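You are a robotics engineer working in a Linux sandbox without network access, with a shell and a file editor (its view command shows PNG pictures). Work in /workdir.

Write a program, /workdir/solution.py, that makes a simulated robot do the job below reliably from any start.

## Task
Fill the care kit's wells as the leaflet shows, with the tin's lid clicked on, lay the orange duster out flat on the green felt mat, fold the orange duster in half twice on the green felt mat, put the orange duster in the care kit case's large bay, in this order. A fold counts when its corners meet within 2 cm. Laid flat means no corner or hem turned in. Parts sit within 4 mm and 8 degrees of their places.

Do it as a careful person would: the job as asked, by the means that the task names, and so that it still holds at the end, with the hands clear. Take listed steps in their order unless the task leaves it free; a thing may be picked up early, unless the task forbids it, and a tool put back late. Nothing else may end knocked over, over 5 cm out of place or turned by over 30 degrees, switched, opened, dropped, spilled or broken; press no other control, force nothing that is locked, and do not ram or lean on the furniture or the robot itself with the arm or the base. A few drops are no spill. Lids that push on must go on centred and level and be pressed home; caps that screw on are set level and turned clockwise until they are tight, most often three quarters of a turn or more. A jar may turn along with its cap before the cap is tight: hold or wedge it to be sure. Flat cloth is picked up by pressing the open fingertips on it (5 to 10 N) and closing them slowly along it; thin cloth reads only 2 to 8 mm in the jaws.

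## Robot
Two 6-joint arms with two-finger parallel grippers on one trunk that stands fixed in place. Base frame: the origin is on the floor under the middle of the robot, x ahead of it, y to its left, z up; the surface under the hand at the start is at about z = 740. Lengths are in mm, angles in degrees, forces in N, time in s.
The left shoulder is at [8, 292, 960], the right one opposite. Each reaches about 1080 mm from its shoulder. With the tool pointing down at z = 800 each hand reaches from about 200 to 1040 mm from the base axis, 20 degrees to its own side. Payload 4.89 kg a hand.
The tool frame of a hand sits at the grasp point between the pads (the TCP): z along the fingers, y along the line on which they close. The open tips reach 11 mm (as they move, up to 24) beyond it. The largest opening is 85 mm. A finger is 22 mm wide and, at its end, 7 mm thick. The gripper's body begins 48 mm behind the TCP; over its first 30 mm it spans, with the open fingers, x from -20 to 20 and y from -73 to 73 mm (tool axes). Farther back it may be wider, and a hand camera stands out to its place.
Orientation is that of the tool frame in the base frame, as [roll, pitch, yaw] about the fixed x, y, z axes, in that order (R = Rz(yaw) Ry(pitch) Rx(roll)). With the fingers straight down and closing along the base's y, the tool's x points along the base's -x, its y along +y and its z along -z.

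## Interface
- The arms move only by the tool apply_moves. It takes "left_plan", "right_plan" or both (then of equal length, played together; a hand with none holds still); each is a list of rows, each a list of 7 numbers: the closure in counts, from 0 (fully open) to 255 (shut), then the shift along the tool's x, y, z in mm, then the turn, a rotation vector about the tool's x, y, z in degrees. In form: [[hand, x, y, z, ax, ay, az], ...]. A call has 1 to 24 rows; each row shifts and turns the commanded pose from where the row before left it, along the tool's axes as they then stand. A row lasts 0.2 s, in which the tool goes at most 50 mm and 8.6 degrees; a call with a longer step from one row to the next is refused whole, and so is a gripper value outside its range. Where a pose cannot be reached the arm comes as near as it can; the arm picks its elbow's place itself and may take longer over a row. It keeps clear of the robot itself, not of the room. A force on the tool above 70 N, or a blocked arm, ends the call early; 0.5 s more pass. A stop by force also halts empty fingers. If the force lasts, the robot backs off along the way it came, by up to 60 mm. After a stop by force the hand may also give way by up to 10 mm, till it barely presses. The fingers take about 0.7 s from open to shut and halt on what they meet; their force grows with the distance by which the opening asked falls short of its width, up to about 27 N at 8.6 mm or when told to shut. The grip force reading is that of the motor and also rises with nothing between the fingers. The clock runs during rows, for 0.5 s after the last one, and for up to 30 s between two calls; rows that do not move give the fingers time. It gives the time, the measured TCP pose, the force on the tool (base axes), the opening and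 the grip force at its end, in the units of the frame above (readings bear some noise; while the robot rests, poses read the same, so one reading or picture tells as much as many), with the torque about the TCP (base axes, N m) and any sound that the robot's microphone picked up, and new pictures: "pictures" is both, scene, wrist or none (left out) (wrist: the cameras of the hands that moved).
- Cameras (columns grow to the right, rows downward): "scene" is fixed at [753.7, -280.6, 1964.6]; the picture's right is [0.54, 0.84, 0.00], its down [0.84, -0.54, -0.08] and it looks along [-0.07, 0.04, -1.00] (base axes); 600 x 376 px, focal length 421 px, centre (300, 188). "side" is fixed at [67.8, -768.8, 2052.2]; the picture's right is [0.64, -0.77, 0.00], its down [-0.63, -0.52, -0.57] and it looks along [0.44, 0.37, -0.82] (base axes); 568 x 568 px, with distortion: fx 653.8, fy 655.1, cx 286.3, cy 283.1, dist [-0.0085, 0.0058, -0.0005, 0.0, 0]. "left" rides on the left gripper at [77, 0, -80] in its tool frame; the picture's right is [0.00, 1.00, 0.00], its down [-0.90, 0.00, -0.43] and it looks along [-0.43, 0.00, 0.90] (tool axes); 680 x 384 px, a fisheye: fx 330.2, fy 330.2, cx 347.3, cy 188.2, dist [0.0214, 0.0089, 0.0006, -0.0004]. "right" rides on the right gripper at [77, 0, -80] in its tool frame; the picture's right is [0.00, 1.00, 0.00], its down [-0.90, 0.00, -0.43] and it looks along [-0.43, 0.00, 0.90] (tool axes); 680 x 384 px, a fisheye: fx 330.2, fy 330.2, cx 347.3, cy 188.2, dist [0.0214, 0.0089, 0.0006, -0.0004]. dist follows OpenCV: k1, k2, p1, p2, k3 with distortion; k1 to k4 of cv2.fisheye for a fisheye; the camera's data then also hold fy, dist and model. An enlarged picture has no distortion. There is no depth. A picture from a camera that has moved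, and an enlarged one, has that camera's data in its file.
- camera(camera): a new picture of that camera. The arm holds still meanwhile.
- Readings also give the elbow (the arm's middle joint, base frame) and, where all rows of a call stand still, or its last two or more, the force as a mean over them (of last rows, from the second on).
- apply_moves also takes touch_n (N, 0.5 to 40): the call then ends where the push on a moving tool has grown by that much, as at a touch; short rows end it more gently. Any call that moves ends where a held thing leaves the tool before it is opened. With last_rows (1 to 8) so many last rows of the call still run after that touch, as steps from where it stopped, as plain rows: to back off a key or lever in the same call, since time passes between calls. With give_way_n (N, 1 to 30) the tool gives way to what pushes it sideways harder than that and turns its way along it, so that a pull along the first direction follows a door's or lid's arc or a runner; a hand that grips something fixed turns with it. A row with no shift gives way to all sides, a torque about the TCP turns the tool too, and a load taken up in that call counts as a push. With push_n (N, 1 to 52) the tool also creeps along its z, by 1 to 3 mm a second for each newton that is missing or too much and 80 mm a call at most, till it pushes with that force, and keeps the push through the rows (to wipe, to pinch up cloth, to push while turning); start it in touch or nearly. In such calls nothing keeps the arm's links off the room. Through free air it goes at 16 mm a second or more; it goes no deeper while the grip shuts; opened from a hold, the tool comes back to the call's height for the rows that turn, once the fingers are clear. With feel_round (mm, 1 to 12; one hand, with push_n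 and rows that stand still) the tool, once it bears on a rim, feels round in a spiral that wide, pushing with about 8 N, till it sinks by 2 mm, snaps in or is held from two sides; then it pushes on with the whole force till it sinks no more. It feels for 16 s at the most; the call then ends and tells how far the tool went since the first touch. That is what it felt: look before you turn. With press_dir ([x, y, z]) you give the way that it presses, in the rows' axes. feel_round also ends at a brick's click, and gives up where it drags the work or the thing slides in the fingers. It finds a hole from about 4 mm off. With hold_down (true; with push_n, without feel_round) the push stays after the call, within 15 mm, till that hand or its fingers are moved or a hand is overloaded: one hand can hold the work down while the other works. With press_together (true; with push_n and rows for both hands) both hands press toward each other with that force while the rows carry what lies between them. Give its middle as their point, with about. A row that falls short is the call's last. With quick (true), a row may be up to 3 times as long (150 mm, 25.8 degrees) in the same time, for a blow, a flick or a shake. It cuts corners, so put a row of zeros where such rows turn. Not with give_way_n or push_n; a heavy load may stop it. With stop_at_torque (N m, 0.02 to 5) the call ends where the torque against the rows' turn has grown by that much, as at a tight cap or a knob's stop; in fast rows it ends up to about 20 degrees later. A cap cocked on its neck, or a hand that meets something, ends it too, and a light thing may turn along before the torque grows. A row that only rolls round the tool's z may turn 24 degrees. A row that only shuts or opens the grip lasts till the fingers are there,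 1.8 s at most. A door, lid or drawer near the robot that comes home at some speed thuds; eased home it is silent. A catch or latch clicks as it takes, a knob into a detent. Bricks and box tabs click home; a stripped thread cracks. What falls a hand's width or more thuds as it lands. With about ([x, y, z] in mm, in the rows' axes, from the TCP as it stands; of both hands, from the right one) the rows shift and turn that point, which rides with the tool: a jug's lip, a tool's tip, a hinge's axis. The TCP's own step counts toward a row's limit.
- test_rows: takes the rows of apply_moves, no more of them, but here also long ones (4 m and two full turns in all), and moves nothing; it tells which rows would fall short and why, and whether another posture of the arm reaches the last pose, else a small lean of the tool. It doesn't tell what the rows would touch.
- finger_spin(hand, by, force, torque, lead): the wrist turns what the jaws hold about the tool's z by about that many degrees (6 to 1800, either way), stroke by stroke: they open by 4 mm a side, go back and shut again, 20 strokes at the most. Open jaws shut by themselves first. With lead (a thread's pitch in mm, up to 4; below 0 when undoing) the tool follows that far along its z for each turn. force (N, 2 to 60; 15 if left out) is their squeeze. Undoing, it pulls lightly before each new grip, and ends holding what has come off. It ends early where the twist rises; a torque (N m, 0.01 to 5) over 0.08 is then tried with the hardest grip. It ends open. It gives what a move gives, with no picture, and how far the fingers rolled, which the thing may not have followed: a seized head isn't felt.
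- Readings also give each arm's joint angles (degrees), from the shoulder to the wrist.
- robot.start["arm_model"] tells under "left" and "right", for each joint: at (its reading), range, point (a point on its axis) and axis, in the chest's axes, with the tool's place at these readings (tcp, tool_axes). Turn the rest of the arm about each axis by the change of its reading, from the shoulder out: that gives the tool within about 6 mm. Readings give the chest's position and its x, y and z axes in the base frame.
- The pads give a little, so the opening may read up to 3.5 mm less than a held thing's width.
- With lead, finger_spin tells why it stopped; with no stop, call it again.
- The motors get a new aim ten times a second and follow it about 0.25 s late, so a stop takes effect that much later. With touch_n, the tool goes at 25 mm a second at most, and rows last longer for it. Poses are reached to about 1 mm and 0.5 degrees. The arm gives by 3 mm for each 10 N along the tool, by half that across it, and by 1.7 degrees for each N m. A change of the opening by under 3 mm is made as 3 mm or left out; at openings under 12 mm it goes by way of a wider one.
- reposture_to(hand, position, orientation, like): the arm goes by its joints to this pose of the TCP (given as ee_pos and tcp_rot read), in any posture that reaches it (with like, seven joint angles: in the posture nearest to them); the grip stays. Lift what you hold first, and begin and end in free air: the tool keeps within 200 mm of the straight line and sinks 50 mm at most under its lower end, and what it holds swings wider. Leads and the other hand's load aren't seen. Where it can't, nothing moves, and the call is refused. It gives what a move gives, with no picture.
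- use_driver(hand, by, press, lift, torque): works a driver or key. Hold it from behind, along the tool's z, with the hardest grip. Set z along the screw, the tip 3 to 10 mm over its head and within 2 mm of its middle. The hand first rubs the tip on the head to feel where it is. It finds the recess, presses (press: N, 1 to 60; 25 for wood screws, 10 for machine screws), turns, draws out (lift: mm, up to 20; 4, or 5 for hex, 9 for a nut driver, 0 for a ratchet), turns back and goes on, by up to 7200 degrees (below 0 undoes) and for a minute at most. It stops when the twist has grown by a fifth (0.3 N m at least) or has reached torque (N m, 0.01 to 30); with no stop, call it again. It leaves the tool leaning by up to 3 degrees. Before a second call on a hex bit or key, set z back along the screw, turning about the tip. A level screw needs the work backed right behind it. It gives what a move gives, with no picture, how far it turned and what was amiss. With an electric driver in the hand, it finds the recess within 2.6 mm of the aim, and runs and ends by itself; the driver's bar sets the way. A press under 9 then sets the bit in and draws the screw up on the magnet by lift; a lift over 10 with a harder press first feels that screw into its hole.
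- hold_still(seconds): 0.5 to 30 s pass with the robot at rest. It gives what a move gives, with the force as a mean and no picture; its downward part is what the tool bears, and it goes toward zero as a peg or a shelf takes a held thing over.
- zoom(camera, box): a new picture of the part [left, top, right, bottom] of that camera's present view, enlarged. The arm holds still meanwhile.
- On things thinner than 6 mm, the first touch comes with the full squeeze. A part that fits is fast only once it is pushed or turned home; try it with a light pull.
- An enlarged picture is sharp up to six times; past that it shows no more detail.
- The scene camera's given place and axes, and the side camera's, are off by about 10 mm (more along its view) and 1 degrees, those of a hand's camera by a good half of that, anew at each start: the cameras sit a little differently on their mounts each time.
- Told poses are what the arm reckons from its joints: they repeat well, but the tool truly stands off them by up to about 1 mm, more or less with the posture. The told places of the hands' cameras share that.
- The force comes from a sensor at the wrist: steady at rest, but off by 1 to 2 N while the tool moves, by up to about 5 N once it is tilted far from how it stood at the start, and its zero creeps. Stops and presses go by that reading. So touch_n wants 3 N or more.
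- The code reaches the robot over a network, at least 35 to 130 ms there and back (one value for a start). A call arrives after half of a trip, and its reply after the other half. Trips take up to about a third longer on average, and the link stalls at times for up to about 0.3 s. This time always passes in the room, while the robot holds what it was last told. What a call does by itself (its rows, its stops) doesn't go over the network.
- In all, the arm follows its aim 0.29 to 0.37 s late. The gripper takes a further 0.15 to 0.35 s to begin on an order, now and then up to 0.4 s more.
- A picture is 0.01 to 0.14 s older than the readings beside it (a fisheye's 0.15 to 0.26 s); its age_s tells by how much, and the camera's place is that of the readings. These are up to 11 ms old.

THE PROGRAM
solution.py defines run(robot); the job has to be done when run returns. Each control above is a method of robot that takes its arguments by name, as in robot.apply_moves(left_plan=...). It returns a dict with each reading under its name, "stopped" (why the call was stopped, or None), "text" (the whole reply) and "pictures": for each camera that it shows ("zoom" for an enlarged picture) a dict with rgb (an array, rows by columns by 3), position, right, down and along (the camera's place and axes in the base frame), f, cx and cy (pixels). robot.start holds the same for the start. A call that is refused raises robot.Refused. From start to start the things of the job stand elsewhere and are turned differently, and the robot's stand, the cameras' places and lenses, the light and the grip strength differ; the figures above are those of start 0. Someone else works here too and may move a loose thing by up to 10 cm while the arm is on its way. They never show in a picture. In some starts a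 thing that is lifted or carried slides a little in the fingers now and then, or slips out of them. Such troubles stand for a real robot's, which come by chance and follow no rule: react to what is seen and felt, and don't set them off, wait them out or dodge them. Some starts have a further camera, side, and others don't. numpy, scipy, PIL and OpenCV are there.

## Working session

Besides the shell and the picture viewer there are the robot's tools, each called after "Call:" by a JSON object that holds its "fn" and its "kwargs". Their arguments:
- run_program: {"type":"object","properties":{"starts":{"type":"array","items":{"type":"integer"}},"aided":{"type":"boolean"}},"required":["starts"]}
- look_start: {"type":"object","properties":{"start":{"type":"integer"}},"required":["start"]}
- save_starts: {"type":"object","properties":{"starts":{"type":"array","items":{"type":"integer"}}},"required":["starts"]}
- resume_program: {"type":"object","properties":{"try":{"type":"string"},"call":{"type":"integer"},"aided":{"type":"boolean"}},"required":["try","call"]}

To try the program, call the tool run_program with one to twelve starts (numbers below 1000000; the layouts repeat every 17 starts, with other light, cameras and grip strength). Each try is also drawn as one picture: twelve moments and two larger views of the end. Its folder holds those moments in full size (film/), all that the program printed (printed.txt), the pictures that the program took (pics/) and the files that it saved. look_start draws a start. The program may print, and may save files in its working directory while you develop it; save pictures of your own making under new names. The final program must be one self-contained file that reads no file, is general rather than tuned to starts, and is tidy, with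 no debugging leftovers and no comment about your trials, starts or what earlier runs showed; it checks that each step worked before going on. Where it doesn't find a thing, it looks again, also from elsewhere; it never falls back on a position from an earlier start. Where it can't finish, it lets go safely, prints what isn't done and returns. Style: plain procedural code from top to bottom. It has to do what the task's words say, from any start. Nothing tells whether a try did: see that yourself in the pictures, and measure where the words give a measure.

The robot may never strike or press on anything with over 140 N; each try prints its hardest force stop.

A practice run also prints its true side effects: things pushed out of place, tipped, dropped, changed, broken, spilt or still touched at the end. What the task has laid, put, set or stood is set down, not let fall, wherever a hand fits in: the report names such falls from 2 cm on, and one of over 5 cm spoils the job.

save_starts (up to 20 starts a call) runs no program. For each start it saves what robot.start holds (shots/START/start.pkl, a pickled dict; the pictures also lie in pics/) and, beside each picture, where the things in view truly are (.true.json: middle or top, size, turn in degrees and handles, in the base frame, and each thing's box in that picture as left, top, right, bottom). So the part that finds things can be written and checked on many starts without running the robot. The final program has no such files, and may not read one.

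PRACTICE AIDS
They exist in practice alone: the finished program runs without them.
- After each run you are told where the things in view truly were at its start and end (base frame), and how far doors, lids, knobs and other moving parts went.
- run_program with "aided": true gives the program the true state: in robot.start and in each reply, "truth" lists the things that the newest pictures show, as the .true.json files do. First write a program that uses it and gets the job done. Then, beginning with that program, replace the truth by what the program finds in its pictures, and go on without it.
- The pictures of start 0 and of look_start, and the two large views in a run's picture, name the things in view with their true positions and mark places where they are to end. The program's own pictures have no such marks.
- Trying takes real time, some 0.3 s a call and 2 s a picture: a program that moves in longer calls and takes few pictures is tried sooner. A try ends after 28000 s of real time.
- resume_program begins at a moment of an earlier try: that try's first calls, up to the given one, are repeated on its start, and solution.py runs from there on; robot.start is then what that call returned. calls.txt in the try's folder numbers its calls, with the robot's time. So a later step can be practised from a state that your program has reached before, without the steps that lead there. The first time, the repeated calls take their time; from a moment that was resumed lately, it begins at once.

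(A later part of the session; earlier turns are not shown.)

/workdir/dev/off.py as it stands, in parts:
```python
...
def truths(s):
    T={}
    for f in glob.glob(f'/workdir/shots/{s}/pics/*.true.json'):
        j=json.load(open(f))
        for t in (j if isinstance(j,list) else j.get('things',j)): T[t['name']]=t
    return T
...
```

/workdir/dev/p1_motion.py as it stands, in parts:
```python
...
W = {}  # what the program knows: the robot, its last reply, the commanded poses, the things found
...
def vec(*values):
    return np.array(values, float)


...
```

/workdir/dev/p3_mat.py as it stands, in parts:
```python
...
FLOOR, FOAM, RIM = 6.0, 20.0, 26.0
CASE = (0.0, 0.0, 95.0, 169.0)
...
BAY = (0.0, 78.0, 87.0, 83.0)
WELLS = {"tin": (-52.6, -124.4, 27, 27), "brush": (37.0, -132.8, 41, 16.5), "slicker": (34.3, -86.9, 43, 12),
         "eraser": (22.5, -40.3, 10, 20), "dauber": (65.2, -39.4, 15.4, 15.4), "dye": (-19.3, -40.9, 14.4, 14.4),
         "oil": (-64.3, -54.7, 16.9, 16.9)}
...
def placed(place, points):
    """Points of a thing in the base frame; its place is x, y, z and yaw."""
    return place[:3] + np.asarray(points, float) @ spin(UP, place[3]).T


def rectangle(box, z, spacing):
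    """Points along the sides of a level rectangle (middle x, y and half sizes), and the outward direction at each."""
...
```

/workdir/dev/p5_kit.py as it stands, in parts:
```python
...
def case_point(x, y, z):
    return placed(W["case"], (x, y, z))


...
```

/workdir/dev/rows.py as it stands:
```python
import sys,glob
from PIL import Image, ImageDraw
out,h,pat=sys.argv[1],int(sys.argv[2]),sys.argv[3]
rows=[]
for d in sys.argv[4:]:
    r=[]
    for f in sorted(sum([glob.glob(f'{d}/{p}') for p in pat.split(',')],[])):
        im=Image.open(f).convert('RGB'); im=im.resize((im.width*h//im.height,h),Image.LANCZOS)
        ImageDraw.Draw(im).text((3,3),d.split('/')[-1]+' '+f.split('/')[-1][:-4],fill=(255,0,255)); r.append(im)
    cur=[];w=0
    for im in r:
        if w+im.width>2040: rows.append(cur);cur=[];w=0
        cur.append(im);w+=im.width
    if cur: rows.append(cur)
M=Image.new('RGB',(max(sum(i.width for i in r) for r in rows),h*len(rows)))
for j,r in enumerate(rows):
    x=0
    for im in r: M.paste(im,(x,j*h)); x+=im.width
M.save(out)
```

View /workdir/pics/a.png

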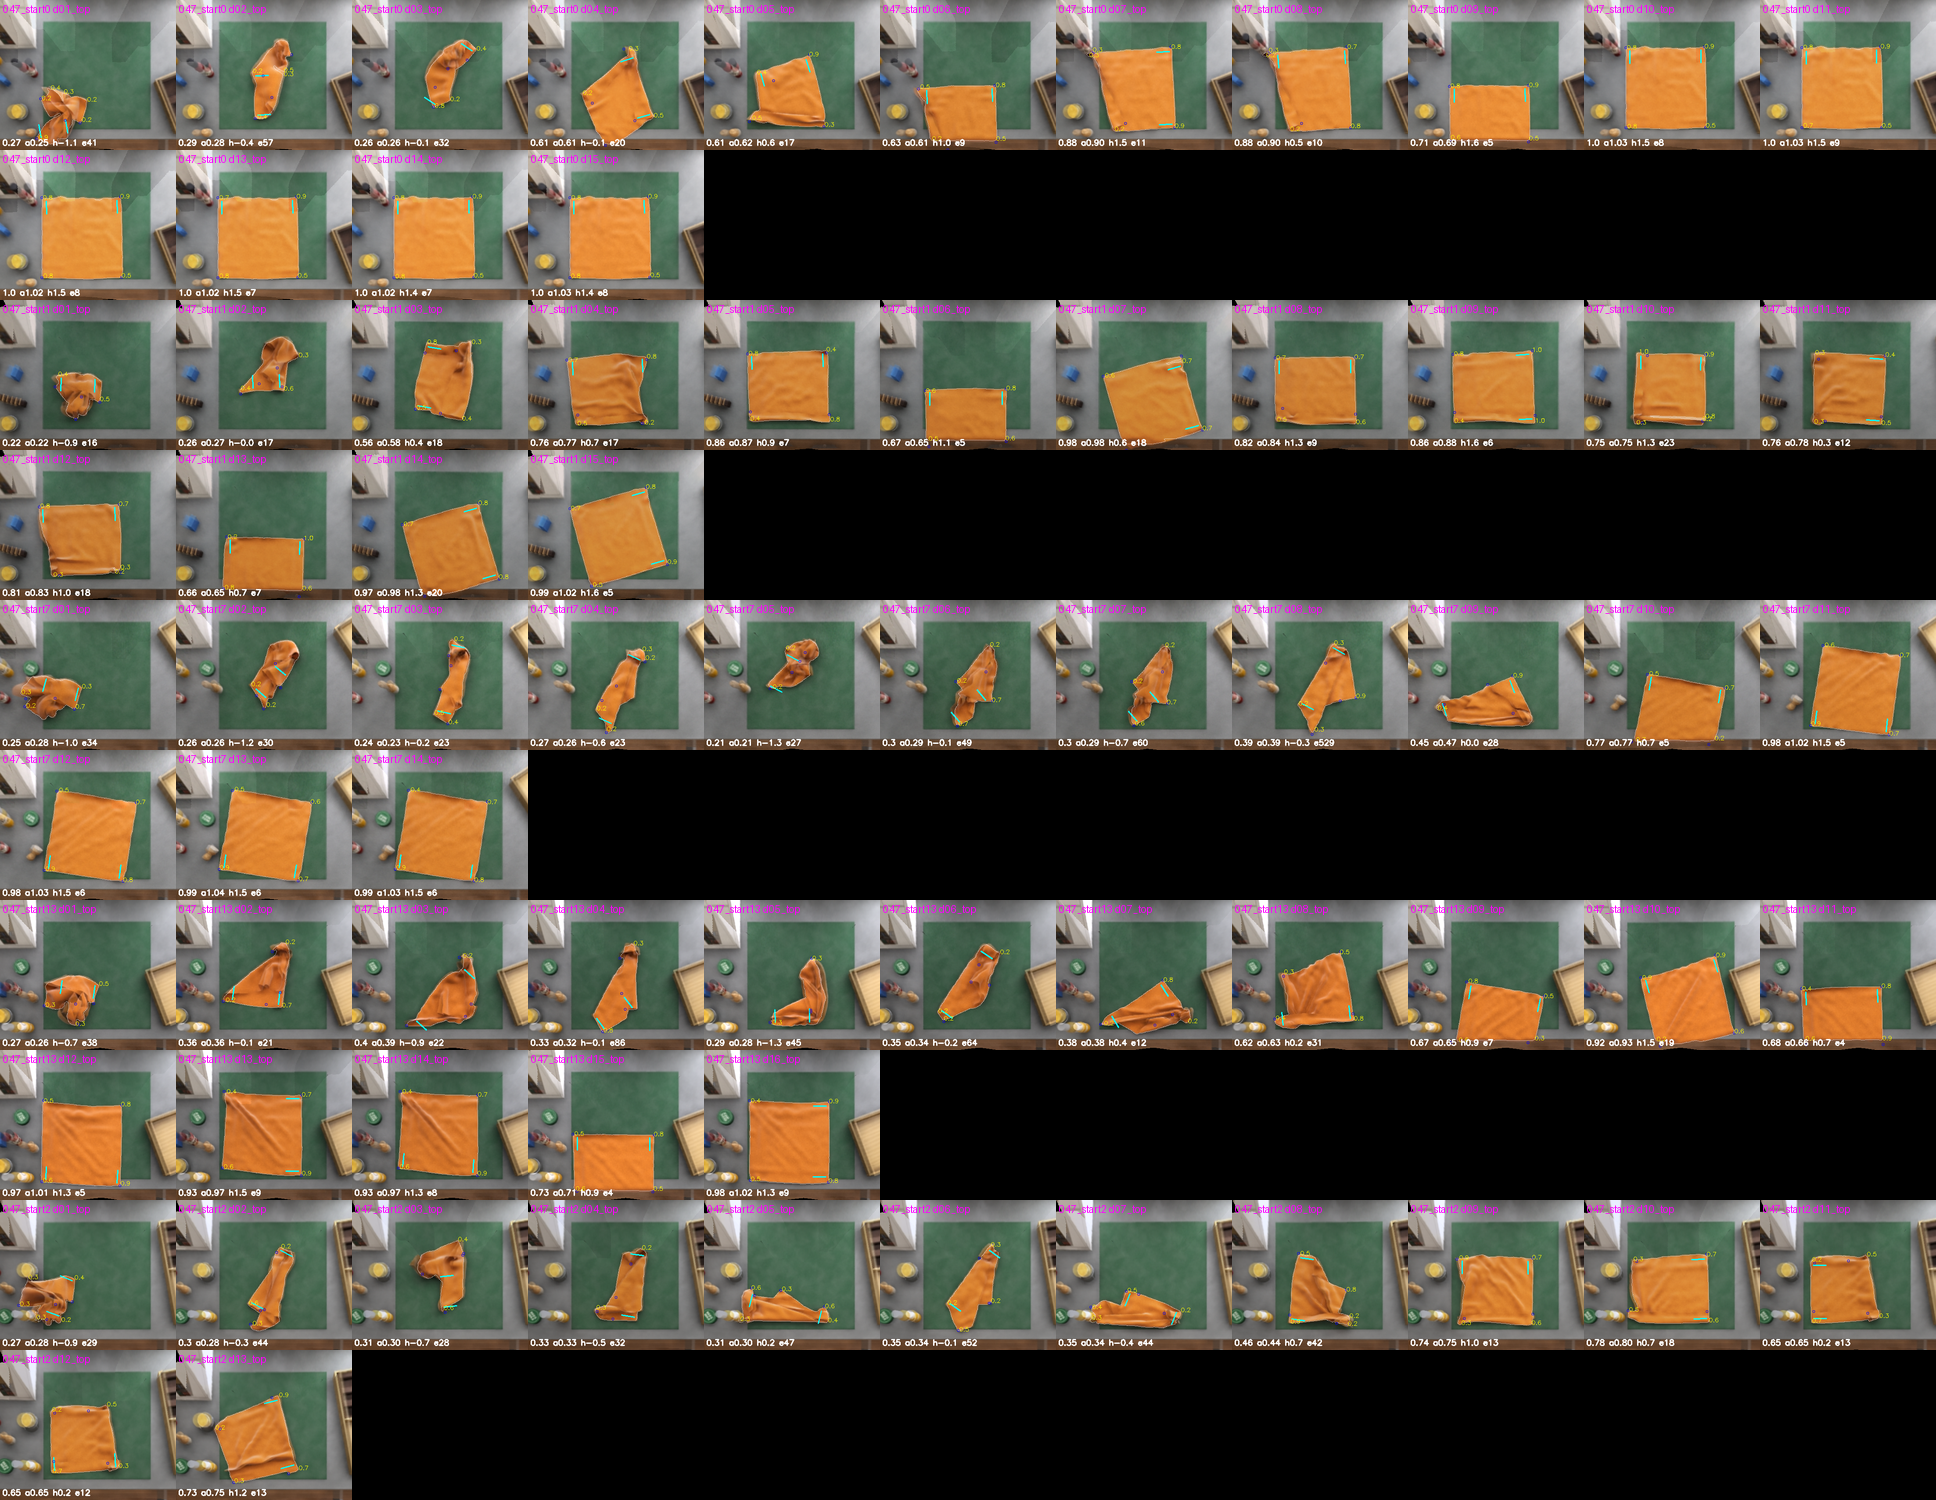

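```bash
cd /workdir/runs; for s in 10 15 16 3 6 5; do echo "== $s"; grep -v "cloth\|down\|gathered\|case" 047_start$s/log.txt | sed '/measured/,$d' | grep "flat?\|ahead\|SHORT\|smooth" | cut -d'|' -f1 | sed 's/^\[[^]]*\] //; s/\[.*\]//' | tr '\n' ';'; echo; sed -n '/measured/,$p' 047_start$s/log.txt | grep -v "down\|gathered\|case\|hang" | cut -c1-150; done
```

```text
== 10
flat? 0.26  23.12 ;flat? 0.42  25.6 ;ahead 38224 ;flat? 1.01  7.06 ;
[607/180 #89] measured [130.6 141.2 275.6 285.8] 12.25 |  | gap 85.2 85.2
UNFINISHED the duster doesn't get folded and put away
wall 03:13:45
== 15
flat? 0.28  31.74 ;flat? 0.44  53.49 ;ahead 19360 ;flat? 0.38  64.35 ;flat? 0.38  71.82 ;flat? 0.4  63.55 ;ahead 18992 ;flat? 0.38  101.92 ;ahead 36608 ;flat? 0.81  12.55 ;ahead 34384 ;flat? 0.99  9.98 ;
[1375/373 #181] measured [130.9 139.3 272.3 282.9] 18.97 |  | gap 84.8 85.2
UNFINISHED the duster doesn't get folded and put away
wall 03:26:31
== 16
flat? 0.25  62.44 ;flat? 0.41  22.25 ;ahead 22288 ;SHORT left  0.49  ;SHORT left  0.73  ;flat? 0.41  34.5 ;ahead 44288 ;flat? 0.91  28.85 ;SHORT left  0.76  ;ahead 24096 ;SHORT right  0.45  ;flat? 0.84  11.15 ;ahead 35216 ;flat? 1.03  5.78 ;flat? 1.03  4.95 ;
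[1198/328 #165] measured [135.5 136.1 273.3 279.3] 8.04 |  | gap 85.1 85.1
[1220/338 #169] touched | stopped in row 6 (left hand): the force on the too | gap 45.2 45.2
   cloth  [[34, 112, 1], [37, 106, 1], [-38, -158, 4], [-33, -154, 7]] open 0.51 top 8.0 sides [  7. 276.   7. 276.] diag [281. 271.]
[1236/340 #171] slid [-17.4   5.2  -0.4] |  | gap 45.6 45.6
   cloth  [[34, 107, 2], [37, 106, 1], [-38, -158, 4], [-34, -149, 6]] open 0.51 top 15.0 sides [  3. 276.  10. 266.] diag [276. 266.]
[1305/354 #175] caught |  | gap 2.3 1.5
   cloth  [[23, 95, 1], [28, 91, 1], [-32, -137, 5], [-40, -135, 9]] open 0.44 top 39.0 sides [  6. 237.   9. 240.] diag [240. 237.]
   cloth  [[58, -4, 40], [50, 5, 17], [51, 0, 22], [35, -2, 45]] open 0.1 top 167.0 sides [26.  8. 28. 24.] diag [20. 33.]
   cloth  [[6, 0, 7], [10, 2, 10], [10, -5, 2], [-59, -11, 0]] open 0.25 top 30.0 sides [ 6. 11. 70. 67.] diag [ 8. 72.]
[1402/381 #189] measured [131.4 134.9 139.1 139.3] 14.28 |  | gap 85.1 85.1
UNFINISHED the duster doesn't get folded and put away
wall 03:25:42
== 3
flat? 0.35  67.12 ;flat? 0.38  17.45 ;ahead 4560 ;flat? 0.25  23.77 ;flat? 0.31  43.4 ;ahead 7936 ;flat? 0.31  13.55 ;ahead 11952 ;flat? 0.43  31.04 ;SHORT left  1.0  ;flat? 0.43  31.13 ;ahead 4352 ;flat? 0.42  66.01 ;ahead 35728 ;flat? 0.91  17.51 ;ahead 36048 ;flat? 1.02  4.41 ;flat? 1.02  5.02 ;
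[1828/444 #224] measured [134.9 142.3 271.1 289.1] 5.85 |  | gap 85.3 85.3
UNFINISHED the duster doesn't get folded and put away
wall 03:32:48
== 6
flat? 0.27  27.69 ;flat? 0.34  32.76 ;ahead 1216 ;flat? 0.24  43.95 ;flat? 0.71  31.96 ;ahead 23904 ;flat? 0.71  8.49 ;SHORT left  24.0  ;flat? 0.71  8.34 ;ahead 36448 ;flat? 0.9  8.48 ;ahead 31664 ;flat? 1.02  4.85 ;flat? 1.02  5.3 ;
[1279/363 #188] measured [136.9 137.8 276.4 277.1] 3.82 |  | gap 85.1 85.1
[1293/372 #192] touched | stopped in row 6 (left hand): the force on the too | gap 45.2 45.2
   cloth  [[-33, -159, 1], [-33, -155, 1], [36, 110, 1], [31, 107, 15]] open 0.52 top 15.0 sides [  4. 275.  15. 275.] diag [279. 271.]
[1302/375 #194] slid [-17.3   4.6  -0.4] |  | gap 45.5 45.5
   cloth  [[-31, -153, 4], [-33, -155, 1], [36, 110, 1], [28, 102, 18]] open 0.51 top 18.0 sides [  4. 275.  20. 263.] diag [273. 266.]
[1372/389 #198] caught |  | gap 2.0 3.6
   cloth  [[-29, -129, 2], [-29, -130, 1], [37, 76, 1], [28, 75, 14]] open 0.42 top 32.0 sides [  1. 218.  16. 213.] diag [217. 214.]
   cloth  [[17, 1, 35], [23, -9, 34], [52, -9, 38], [56, 12, 36]] open 0.1 top 168.0 sides [13. 29. 22. 41.] diag [37. 40.]
   cloth  [[-9, -6, 1], [-6, -17, 1], [-5, -26, 2], [-8, -7, 21]] open 0.25 top 27.0 sides [11.  9. 27. 20.] diag [20. 22.]
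[1526/415 #212] measured [132.7 133.3 134.9 143.7] 9.39 |  | gap 85.1 85.1
[1672/438 #221] over bay |  | gap 85.1 1.6
   cloth  [[-21, -508, 18], [-40, -478, 12], [18, -381, 28], [2, -530, 21]] open 0.16 top 156.0 sides [ 36. 115. 150.  33.] diag [134.  68.]
[1716/443 #223] in bay |  | gap 85.1 1.6
   cloth  [[-29, -495, 4], [-52, -483, 9], [14, -381, 21], [-8, -521, 9]] open 0.22 top 52.0 sides [ 26. 123. 142.  34.] diag [123.  58.]
[1750/456 #231] bay |  | gap 85.1 19.6
   cloth end [[-27, -496, 4], [-52, -482, 10], [14, -381, 21], [-6, -522, 7]] open 0.22 top 49.0 sides [ 29. 122. 143.  34.] diag [124.  61.]
[1750/456 #231] in bay? [277.9 262.4] [423.6 269.6] 2.02 |  | gap 85.1 19.6
[1762/464 #234] gather stopped | stopped in row 6 (right hand): the held thing left | gap 85.1 20.9
[1770/469 #236] BRING BACK |  | gap 85.1 0.0
UNFINISHED the duster doesn't get folded and put away
wall 03:33:23
== 5
flat? 0.29  46.57 ;flat? 0.31  40.18 ;ahead 21360 ;flat? 0.41  27.21 ;ahead 29328 ;flat? 0.82  9.89 ;ahead 37584 ;flat? 1.02  3.07 ;flat? 1.02  3.86 ;
[1011/259 #137] measured [136.5 137.3 274.5 279.6] 5.82 |  | gap 85.2 85.2
[1034/268 #141] touched | stopped in row 6 (left hand): the force on the too | gap 45.2 45.2
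   cloth  [[-35, -161, 1], [-34, -155, 1], [36, 109, 1], [35, 105, 2]] open 0.52 top 8.0 sides [  6. 274.   4. 276.] diag [280. 270.]
[1049/271 #143] slid [-17.    5.4  -0.5] |  | gap 45.6 45.6
   cloth  [[-35, -157, 1], [-34, -151, 1], [36, 106, 1], [34, 101, 2]] open 0.48 top 17.0 sides [  6. 268.   5. 268.] diag [274. 262.]
   cloth  [[-51, -153, 1], [-48, -147, 1], [23, 110, 1], [19, 105, 2]] open 0.47 top 23.0 sides [  7. 268.   6. 269.] diag [274. 262.]
[1122/293 #155] measured [130.7 134.1 241.5 276. ] 13.72 |  | gap 84.8 84.8
UNFINISHED the duster doesn't get folded and put away
wall 03:21:02
```

```bash
cd /workdir; python3 dev/rows.py pics/a.png 260 'd*touched.png,d*slid.png,d*caught.png,d*hang.png' runs/046_start2 runs/047_start{16,6,5}; python3 dev/rows.py pics/b.png 300 'd1[0-9]*top.png,d2*top.png,d*bay.png' runs/047_start{16,6,5}; ls runs/047_start{16,6,5}/d*.png | tr '\n' ' ' | sed 's/runs.047_start//g'
```

```text
16/d01_top.png 16/d02_top.png 16/d03_top.png 16/d04_top.png 16/d05_top.png 16/d06_top.png 16/d07_top.png 16/d08_top.png 16/d09_top.png 16/d10_hang.png 16/d11_hang.png 16/d12_top.png 16/d13_touched.png 16/d14_slid.png 16/d15_caught.png 16/d16_hang.png 16/d17_hang.png 16/d18_top.png 5/d01_top.png 5/d02_top.png 5/d03_top.png 5/d04_top.png 5/d05_top.png 5/d06_top.png 5/d07_top.png 5/d08_hang.png 5/d09_hang.png 5/d10_top.png 5/d11_touched.png 5/d12_slid.png 5/d13_top.png 6/d01_top.png 6/d02_top.png 6/d03_top.png 6/d04_top.png 6/d05_top.png 6/d06_top.png 6/d07_top.png 6/d08_top.png 6/d09_top.png 6/d10_top.png 6/d11_top.png 6/d12_hang.png 6/d13_hang.png 6/d14_top.png 6/d15_touched.png 6/d16_slid.png 6/d17_caught.png 6/d18_hang.png 6/d19_hang.png 6/d20_top.png 6/d21_overbay.png 6/d22_inbay.png 6/d23_bay.png 
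```

View /workdir/pics/a.png

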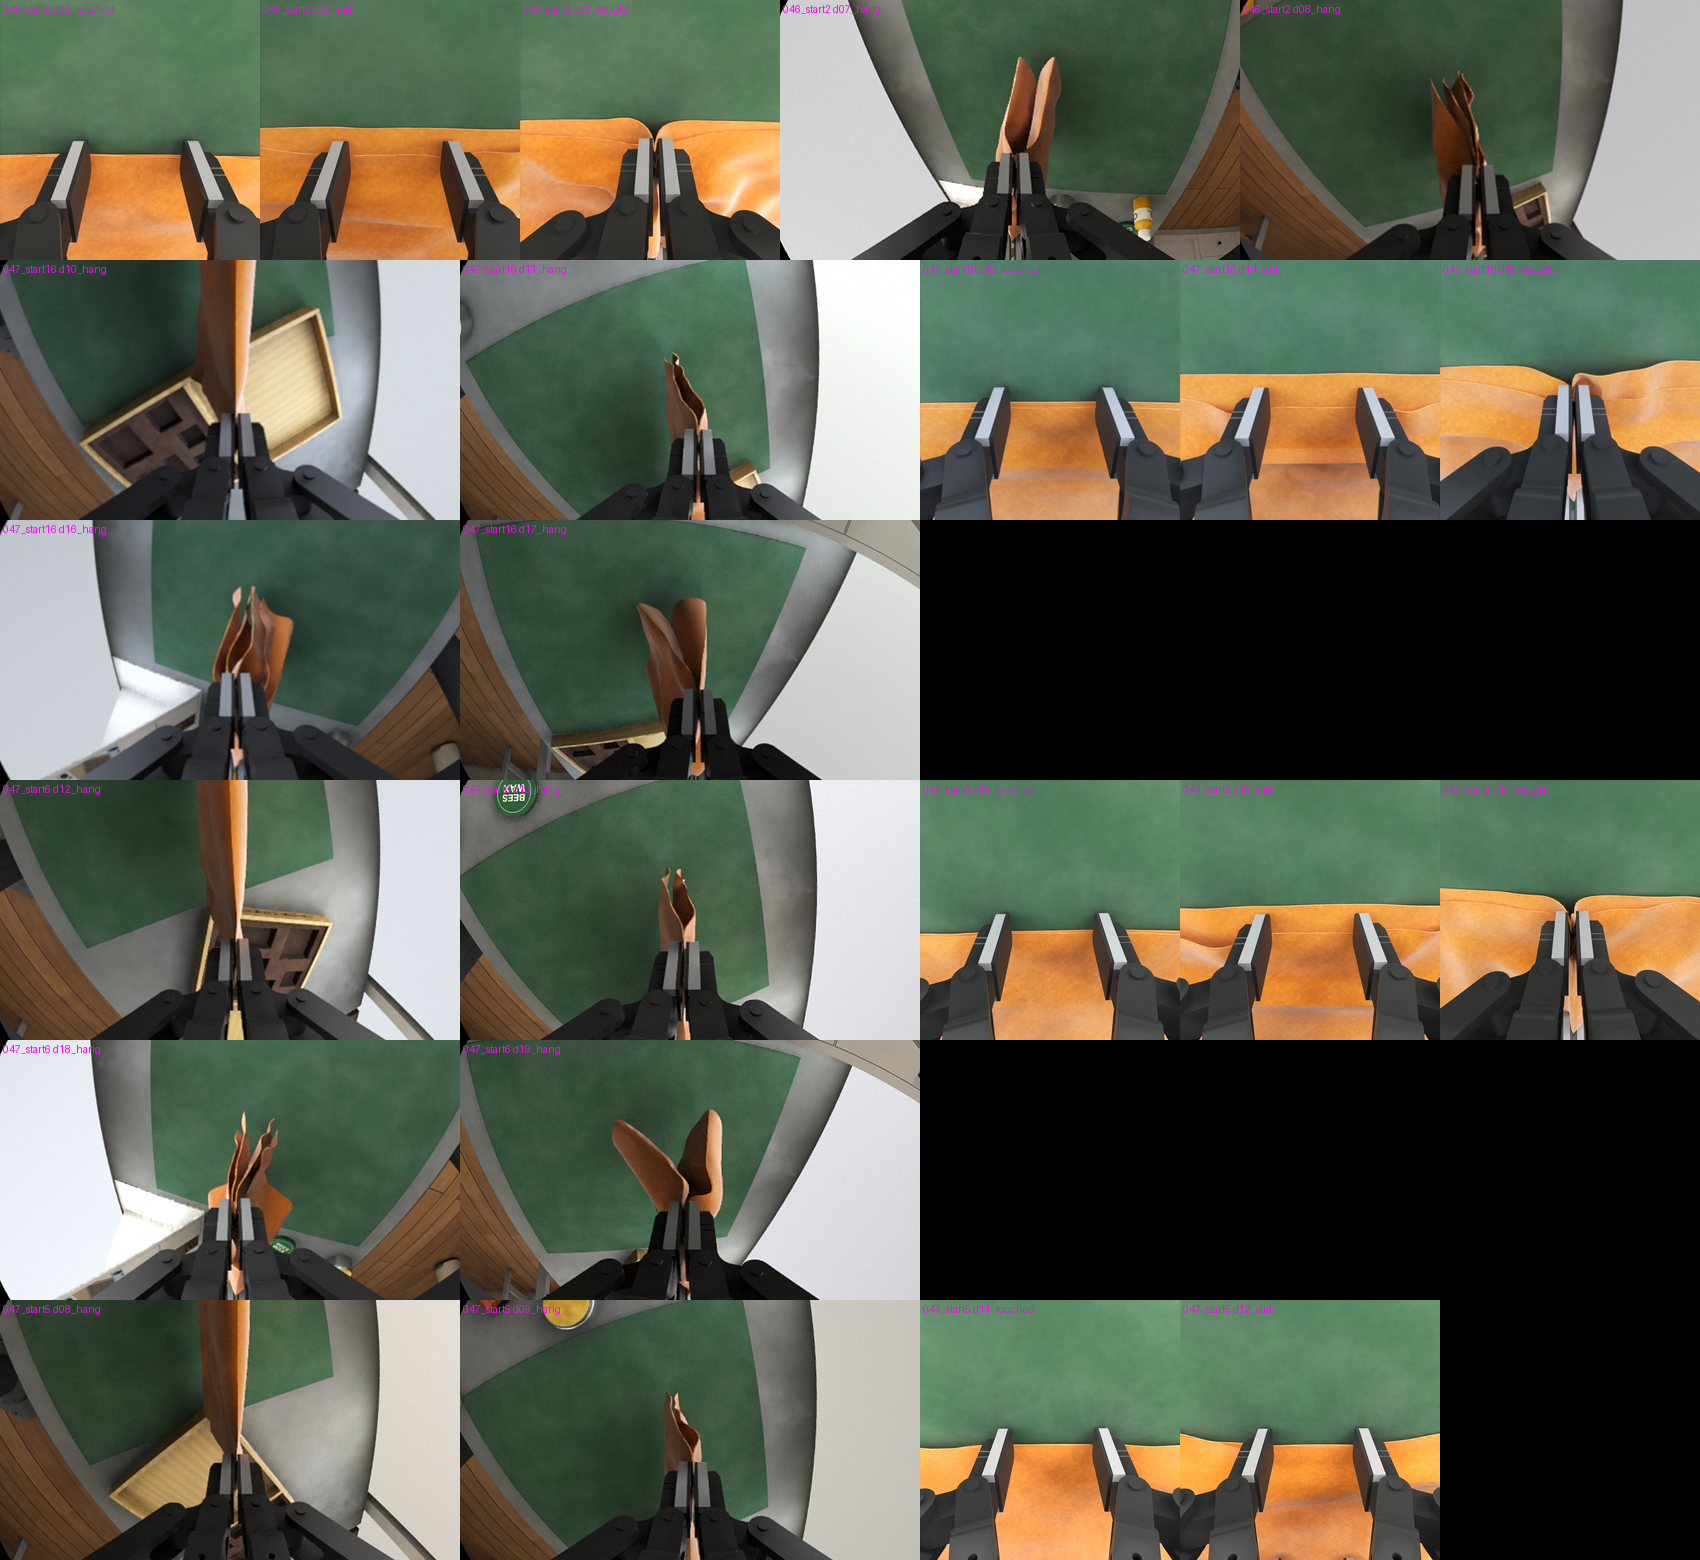

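View /workdir/pics/b.png

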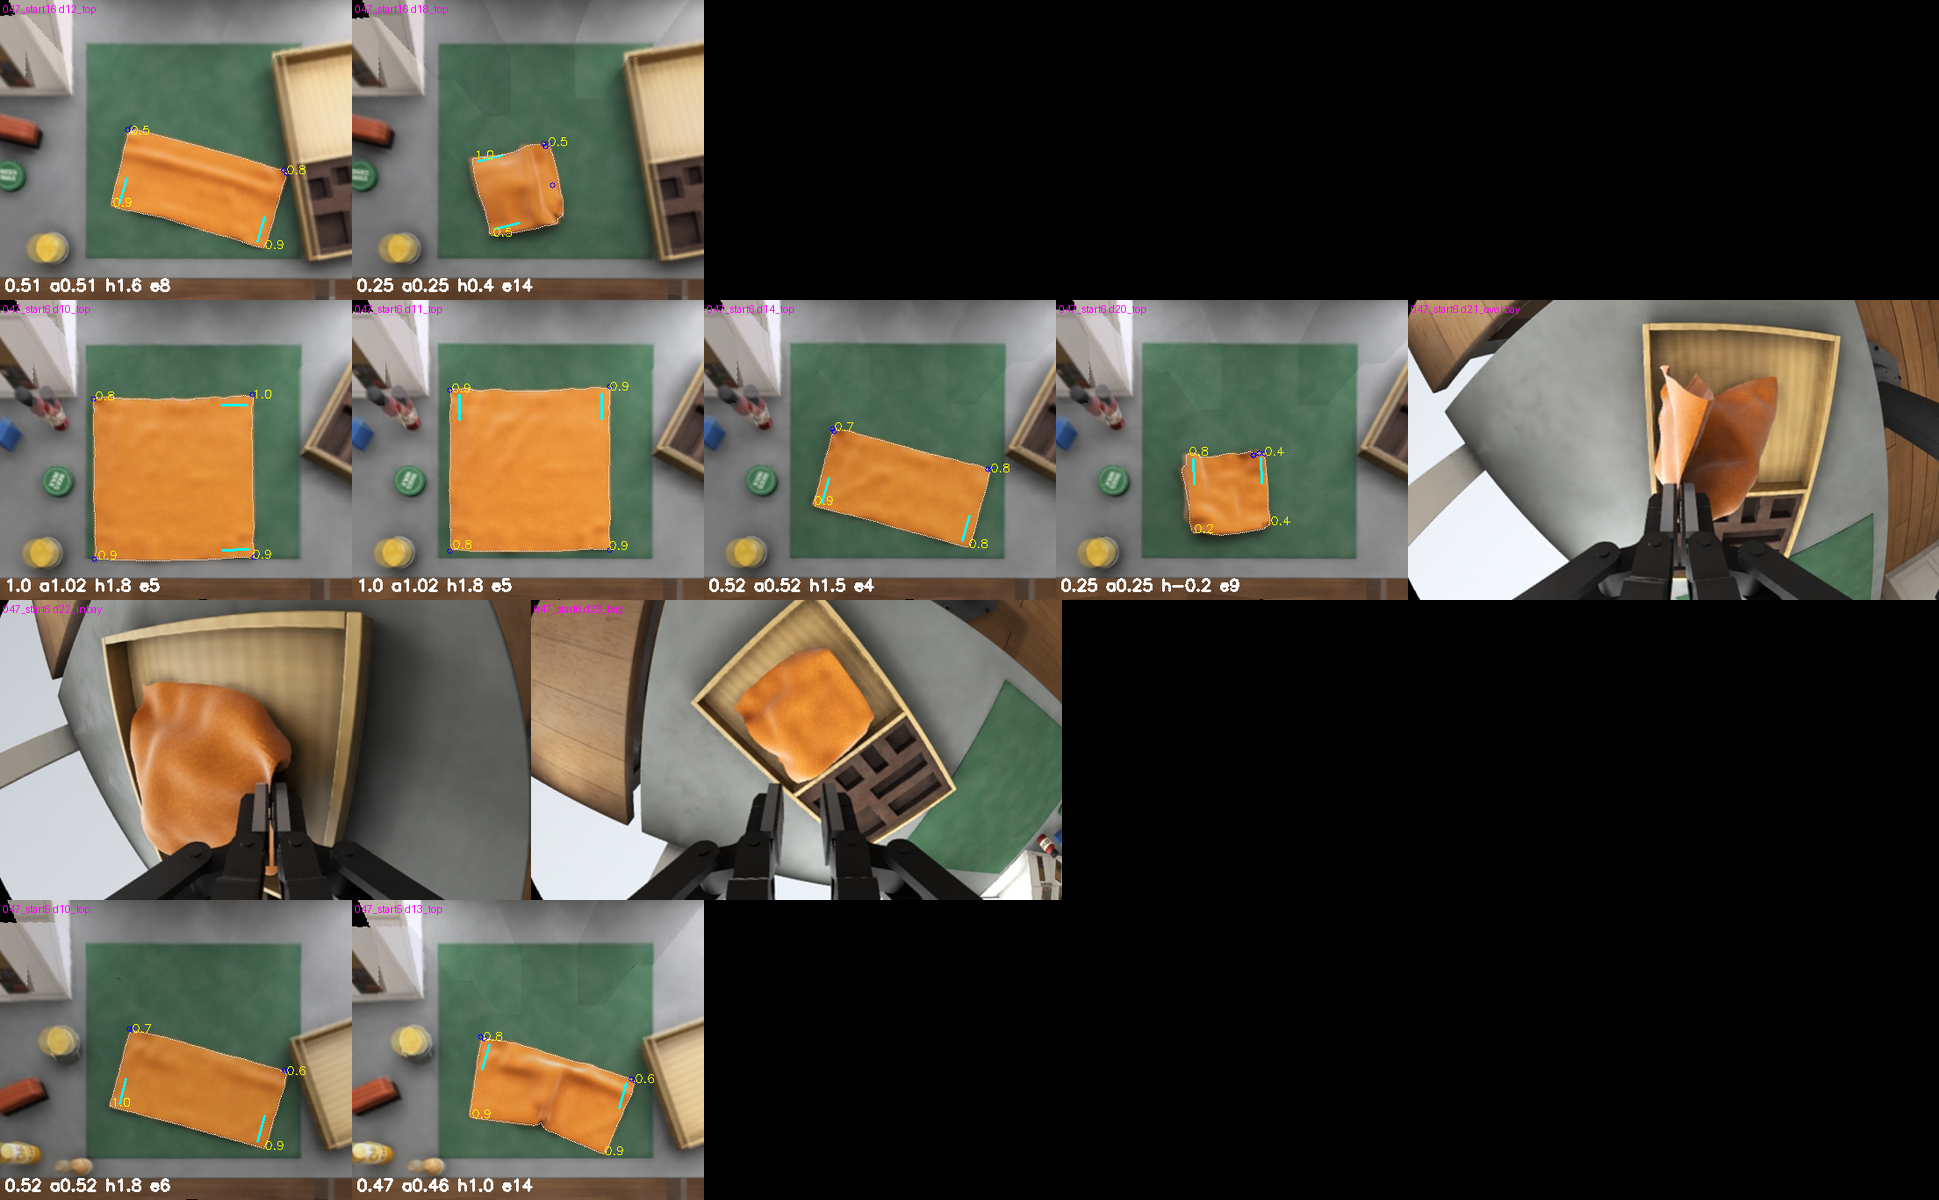

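```bash
cd /workdir/runs; grep -h -A1 " ahead " 047_start*/log.txt | grep -v "^--" | paste - - | sed 's/.*ahead \([0-9]*\).*cloth *\(\[\[.*\]\]\) open \([0-9.]*\).*/\1 \3 \2/' | sort -n | awk '$1>14000' | python3 -c "
import sys,ast
for l in sys.stdin:
    a,o,c=l.split(' ',2); c=ast.literal_eval(c); print(a,o,sorted(k[0] for k in c),end=' | ')
"; echo; grep -n -i "force" 047_start1/calls.txt | head -5; head -c 600 047_start1/calls.txt; grep -h "over bay\|in bay\|gathered" -A1 038_start2/log.txt | cut -c1-170
```

```text
14448 0.42 [-144, -133, -48, 77] | 15280 0.56 [-154, -148, -17, 72] | 17536 0.6 [-127, -121, 42, 50] | 18112 0.36 [-154, -139, -96, 72] | 18992 0.34 [-150, -120, -119, 17] | 19360 0.34 [-150, -148, -142, 27] | 20512 0.7 [-128, -126, 59, 62] | 20832 0.56 [-150, -129, 0, 83] | 21360 0.41 [-148, -105, -64, 78] | 22288 0.37 [-156, -139, -79, 55] | 23296 0.65 [-141, -139, -6, 94] | 23904 0.65 [-129, -125, 23, 80] | 24096 0.78 [-138, -121, 63, 65] | 25872 0.77 [-152, -142, 68, 75] | 26096 0.7 [-140, -134, 53, 61] | 27808 0.71 [-151, -145, 73, 74] | 28160 0.79 [-129, -110, 64, 64] | 28368 0.82 [-137, -130, 76, 83] | 28528 0.7 [-133, -129, 57, 67] | 29328 0.74 [-129, -127, 60, 73] | 29536 0.71 [-134, -125, 55, 73] | 29920 0.83 [-131, -128, 76, 76] | 31664 0.84 [-160, -144, 65, 81] | 32848 0.78 [-135, -132, 66, 71] | 32960 0.78 [-139, -137, 63, 67] | 33680 0.66 [-138, -126, 72, 76] | 34384 0.86 [-148, -147, 82, 89] | 34544 0.76 [-140, -127, 40, 89] | 35216 0.78 [-130, -127, 70, 76] | 35584 0.78 [-140, -130, 65, 74] | 35728 0.58 [-131, -55, 55, 71] | 36016 0.83 [-155, -140, 78, 79] | 36048 0.78 [-149, -143, 59, 80] | 36448 0.77 [-135, -130, 75, 82] | 36512 0.84 [-139, -134, 65, 110] | 36608 0.63 [-146, -120, 63, 64] | 37584 0.83 [-128, -127, 73, 89] | 37664 0.81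 [-126, -119, 74, 77] | 38224 0.86 [-165, -141, 76, 78] | 44288 0.75 [-145, -139, 13, 118] | 
1 2.2 s apply_moves
2 4.5 s apply_moves
3 4.6 s camera
4 7.5 s apply_moves
5 7.6 s camera
6 10.5 s apply_moves
7 10.6 s camera
8 13.5 s apply_moves
9 13.6 s camera
10 16.4 s apply_moves
11 19.2 s apply_moves
12 19.2 s camera
13 22.2 s apply_moves
14 22.2 s camera
15 25.2 s apply_moves
16 25.2 s camera
17 28.2 s apply_moves
18 28.3 s camera
19 31.3 s apply_moves
20 31.4 s camera
21 33.4 s apply_moves
22 33.5 s camera
23 34.7 s apply_moves
24 34.8 s camera
25 37.9 s apply_moves
26 38.0 s camera
27 43.3 s apply_moves
28 43.4 s camera
29 44.6 s apply_moves
30 48.2 s apply_moves
31 48.2 s camera
32[42/252 #10] gathered ('right', [-137.0, 71.0, 27.0], 1) |  | gap 85.1 2.9
[114/264 #15] over bay |  | gap 85.1 2.9
   cloth  [[14, -417, 25], [3, -407, 17], [9, -398, 20], [3, -395, 20]] open 0.07 top 157.0 sides [17. 11.  7. 25.] diag [20. 12.]
[148/269 #17] in bay |  | gap 85.1 2.9
   cloth  [[10, -388, 22], [0, -396, 8], [8, -392, 7], [4, -372, 5]] open 0.25 top 31.0 sides [20. 10. 20. 24.] diag [16. 25.]
--
[192/285 #25] in bay? [-19.3  -9.4] [140.4 143.5  98.7 116.3] 24.64 |  | gap 85.1 19.6
False
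[269/300 #28] gathered ('right', [-85.0, -358.0, 31.0], 0) |  | gap 85.1 2.1
[278/301 #29] BRING BACK |  | gap 85.1 2.1
```

```bash
cd /workdir/runs; grep -n "stopped\|70" 047_start1/log.txt | grep -v "the force on the to\|cloth" | cut -c1-200 | head; grep -c . 047_start1/calls.txt; grep -i "blocked\|above\|N," 047_start1/calls.txt | cut -c1-250 | head; cat > /tmp/c.py <<'E'
exec(open('/workdir/dev/off.py').read())
for s in range(17):
    try: T=truths(s)
    except Exception as e: print(s,e); continue
    if 'green felt mat' not in T: print(s,'-'); continue
    m=np.array(T['green felt mat']['top']); t=T['care kit case']; W['mat']=m; W['case']=vec(*t['centre'][:2],740,t['yaw'])
    rim=placed(W['case'],rectangle(CASE,RIM,4)[0])-m
    print(s,m[:2],'case yaw',t['yaw'],'left edge of case by x band',[int(rim[(rim[:,0]>a)&(rim[:,0]<=a+75),1].max(initial=-999)) for a in (-185,-110,-35,40,115)],'bay',(case_point(*BAY[:2],0))[:2].round(),'oil',(case_point(*WELLS['oil'][:2],0)-m)[:2].round())
E
python3 /tmp/c.py
```

```text
43:[871/238 #127] flat? 0.98 [273.6 272.  270.2 255.7] 17.74 |  | gap 85.1 84.8
52:[1044/279 #146] flat? 0.84 [275.9 228.8 270.4 221. ] 8.75 |  | gap 84.8 84.8
63:[1212/330 #170] gathered ('left', [-150.0, -50.0, 26.0], 0) ('right', [68.0, -39.0, 25.0], 1) |  | gap 2.0 2.0
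72:[1323/370 #189] gathered ('left', [22.0, 136.0, 26.0], 0) ('right', [17.0, -68.0, 25.0], 0) |  | gap 5.2 2.3
261
0 [ 720. -180.] case yaw -158.0 left edge of case by x band [-228, -197, -194, -357, -999] bay [ 698. -638.] oil [ -12. -311.]
1 [520.  20.] case yaw -80.0 left edge of case by x band [-315, -302, -289, -276, -272] bay [ 581. -361.] oil [ -81. -341.]
2 [ 720. -130.] case yaw 100.0 left edge of case by x band [-253, -240, -226, -213, -205] bay [ 656. -472.] oil [  78. -382.]
3 [ 720. -230.] case yaw 16.0 left edge of case by x band [-148, -127, -126, -367, -999] bay [ 625. -469.] oil [-121. -384.]
4 [ 870. -180.] case yaw -34.0 left edge of case by x band [-346, -235, -172, -194, -244] bay [ 905. -479.] oil [ -93. -373.]
5 [770. -80.] case yaw 19.0 left edge of case by x band [-203, -177, -162, -253, -470] bay [ 719. -358.] oil [ -69. -425.]
6 [670. -30.] case yaw 151.0 left edge of case by x band [-374, -239, -186, -211, -253] bay [ 628. -477.] oil [  79. -362.]
7 [820. -80.] case yaw -56.0 left edge of case by x band [-375, -324, -273, -222, -207] bay [ 938. -415.] oil [ -28. -356.]
8 [770. -30.] case yaw -17.0 left edge of case by x band [-227, -138, -153, -176, -999] bay [ 751. -282.] oil [-119. -361.]
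9 [ 770. -180.] case yaw -136.0 left edge of case by x band [-276, -230, -259, -335, -412] bay [ 811. -652.] oil [  -5. -332.]
10 [ 770. -130.] case yaw -133.0 left edge of case by x band [-185, -128, -147, -217, -284] bay [ 831. -494.] oil [   8. -227.]
11 [ 670. -180.] case yaw -85.0 left edge of case by x band [-245, -238, -232, -225, -219] bay [ 784. -501.] oil [ -24. -269.]
12 [770. -30.] case yaw -68.0 left edge of case by x band [-319, -290, -258, -229, -199] bay [ 910. -351.] oil [  -7. -311.]
13 [870. -30.] case yaw 20.0 left edge of case by x band [-204, -176, -162, -261, -469] bay [ 816. -310.] oil [ -69. -426.]
14 [ 720. -180.] case yaw -105.0 left edge of case by x band [-231, -214, -232, -253, -273] bay [ 828. -549.] oil [  -3. -273.]
15 [670. -80.] case yaw 117.0 left edge of case by x band [-381, -344, -306, -268, -257] bay [ 629. -533.] oil [ 106. -450.]
16 [ 720. -180.] case yaw -79.0 left edge of case by x band [-180, -165, -150, -136, -131] bay [ 792. -421.] oil [ -71. -203.]
```

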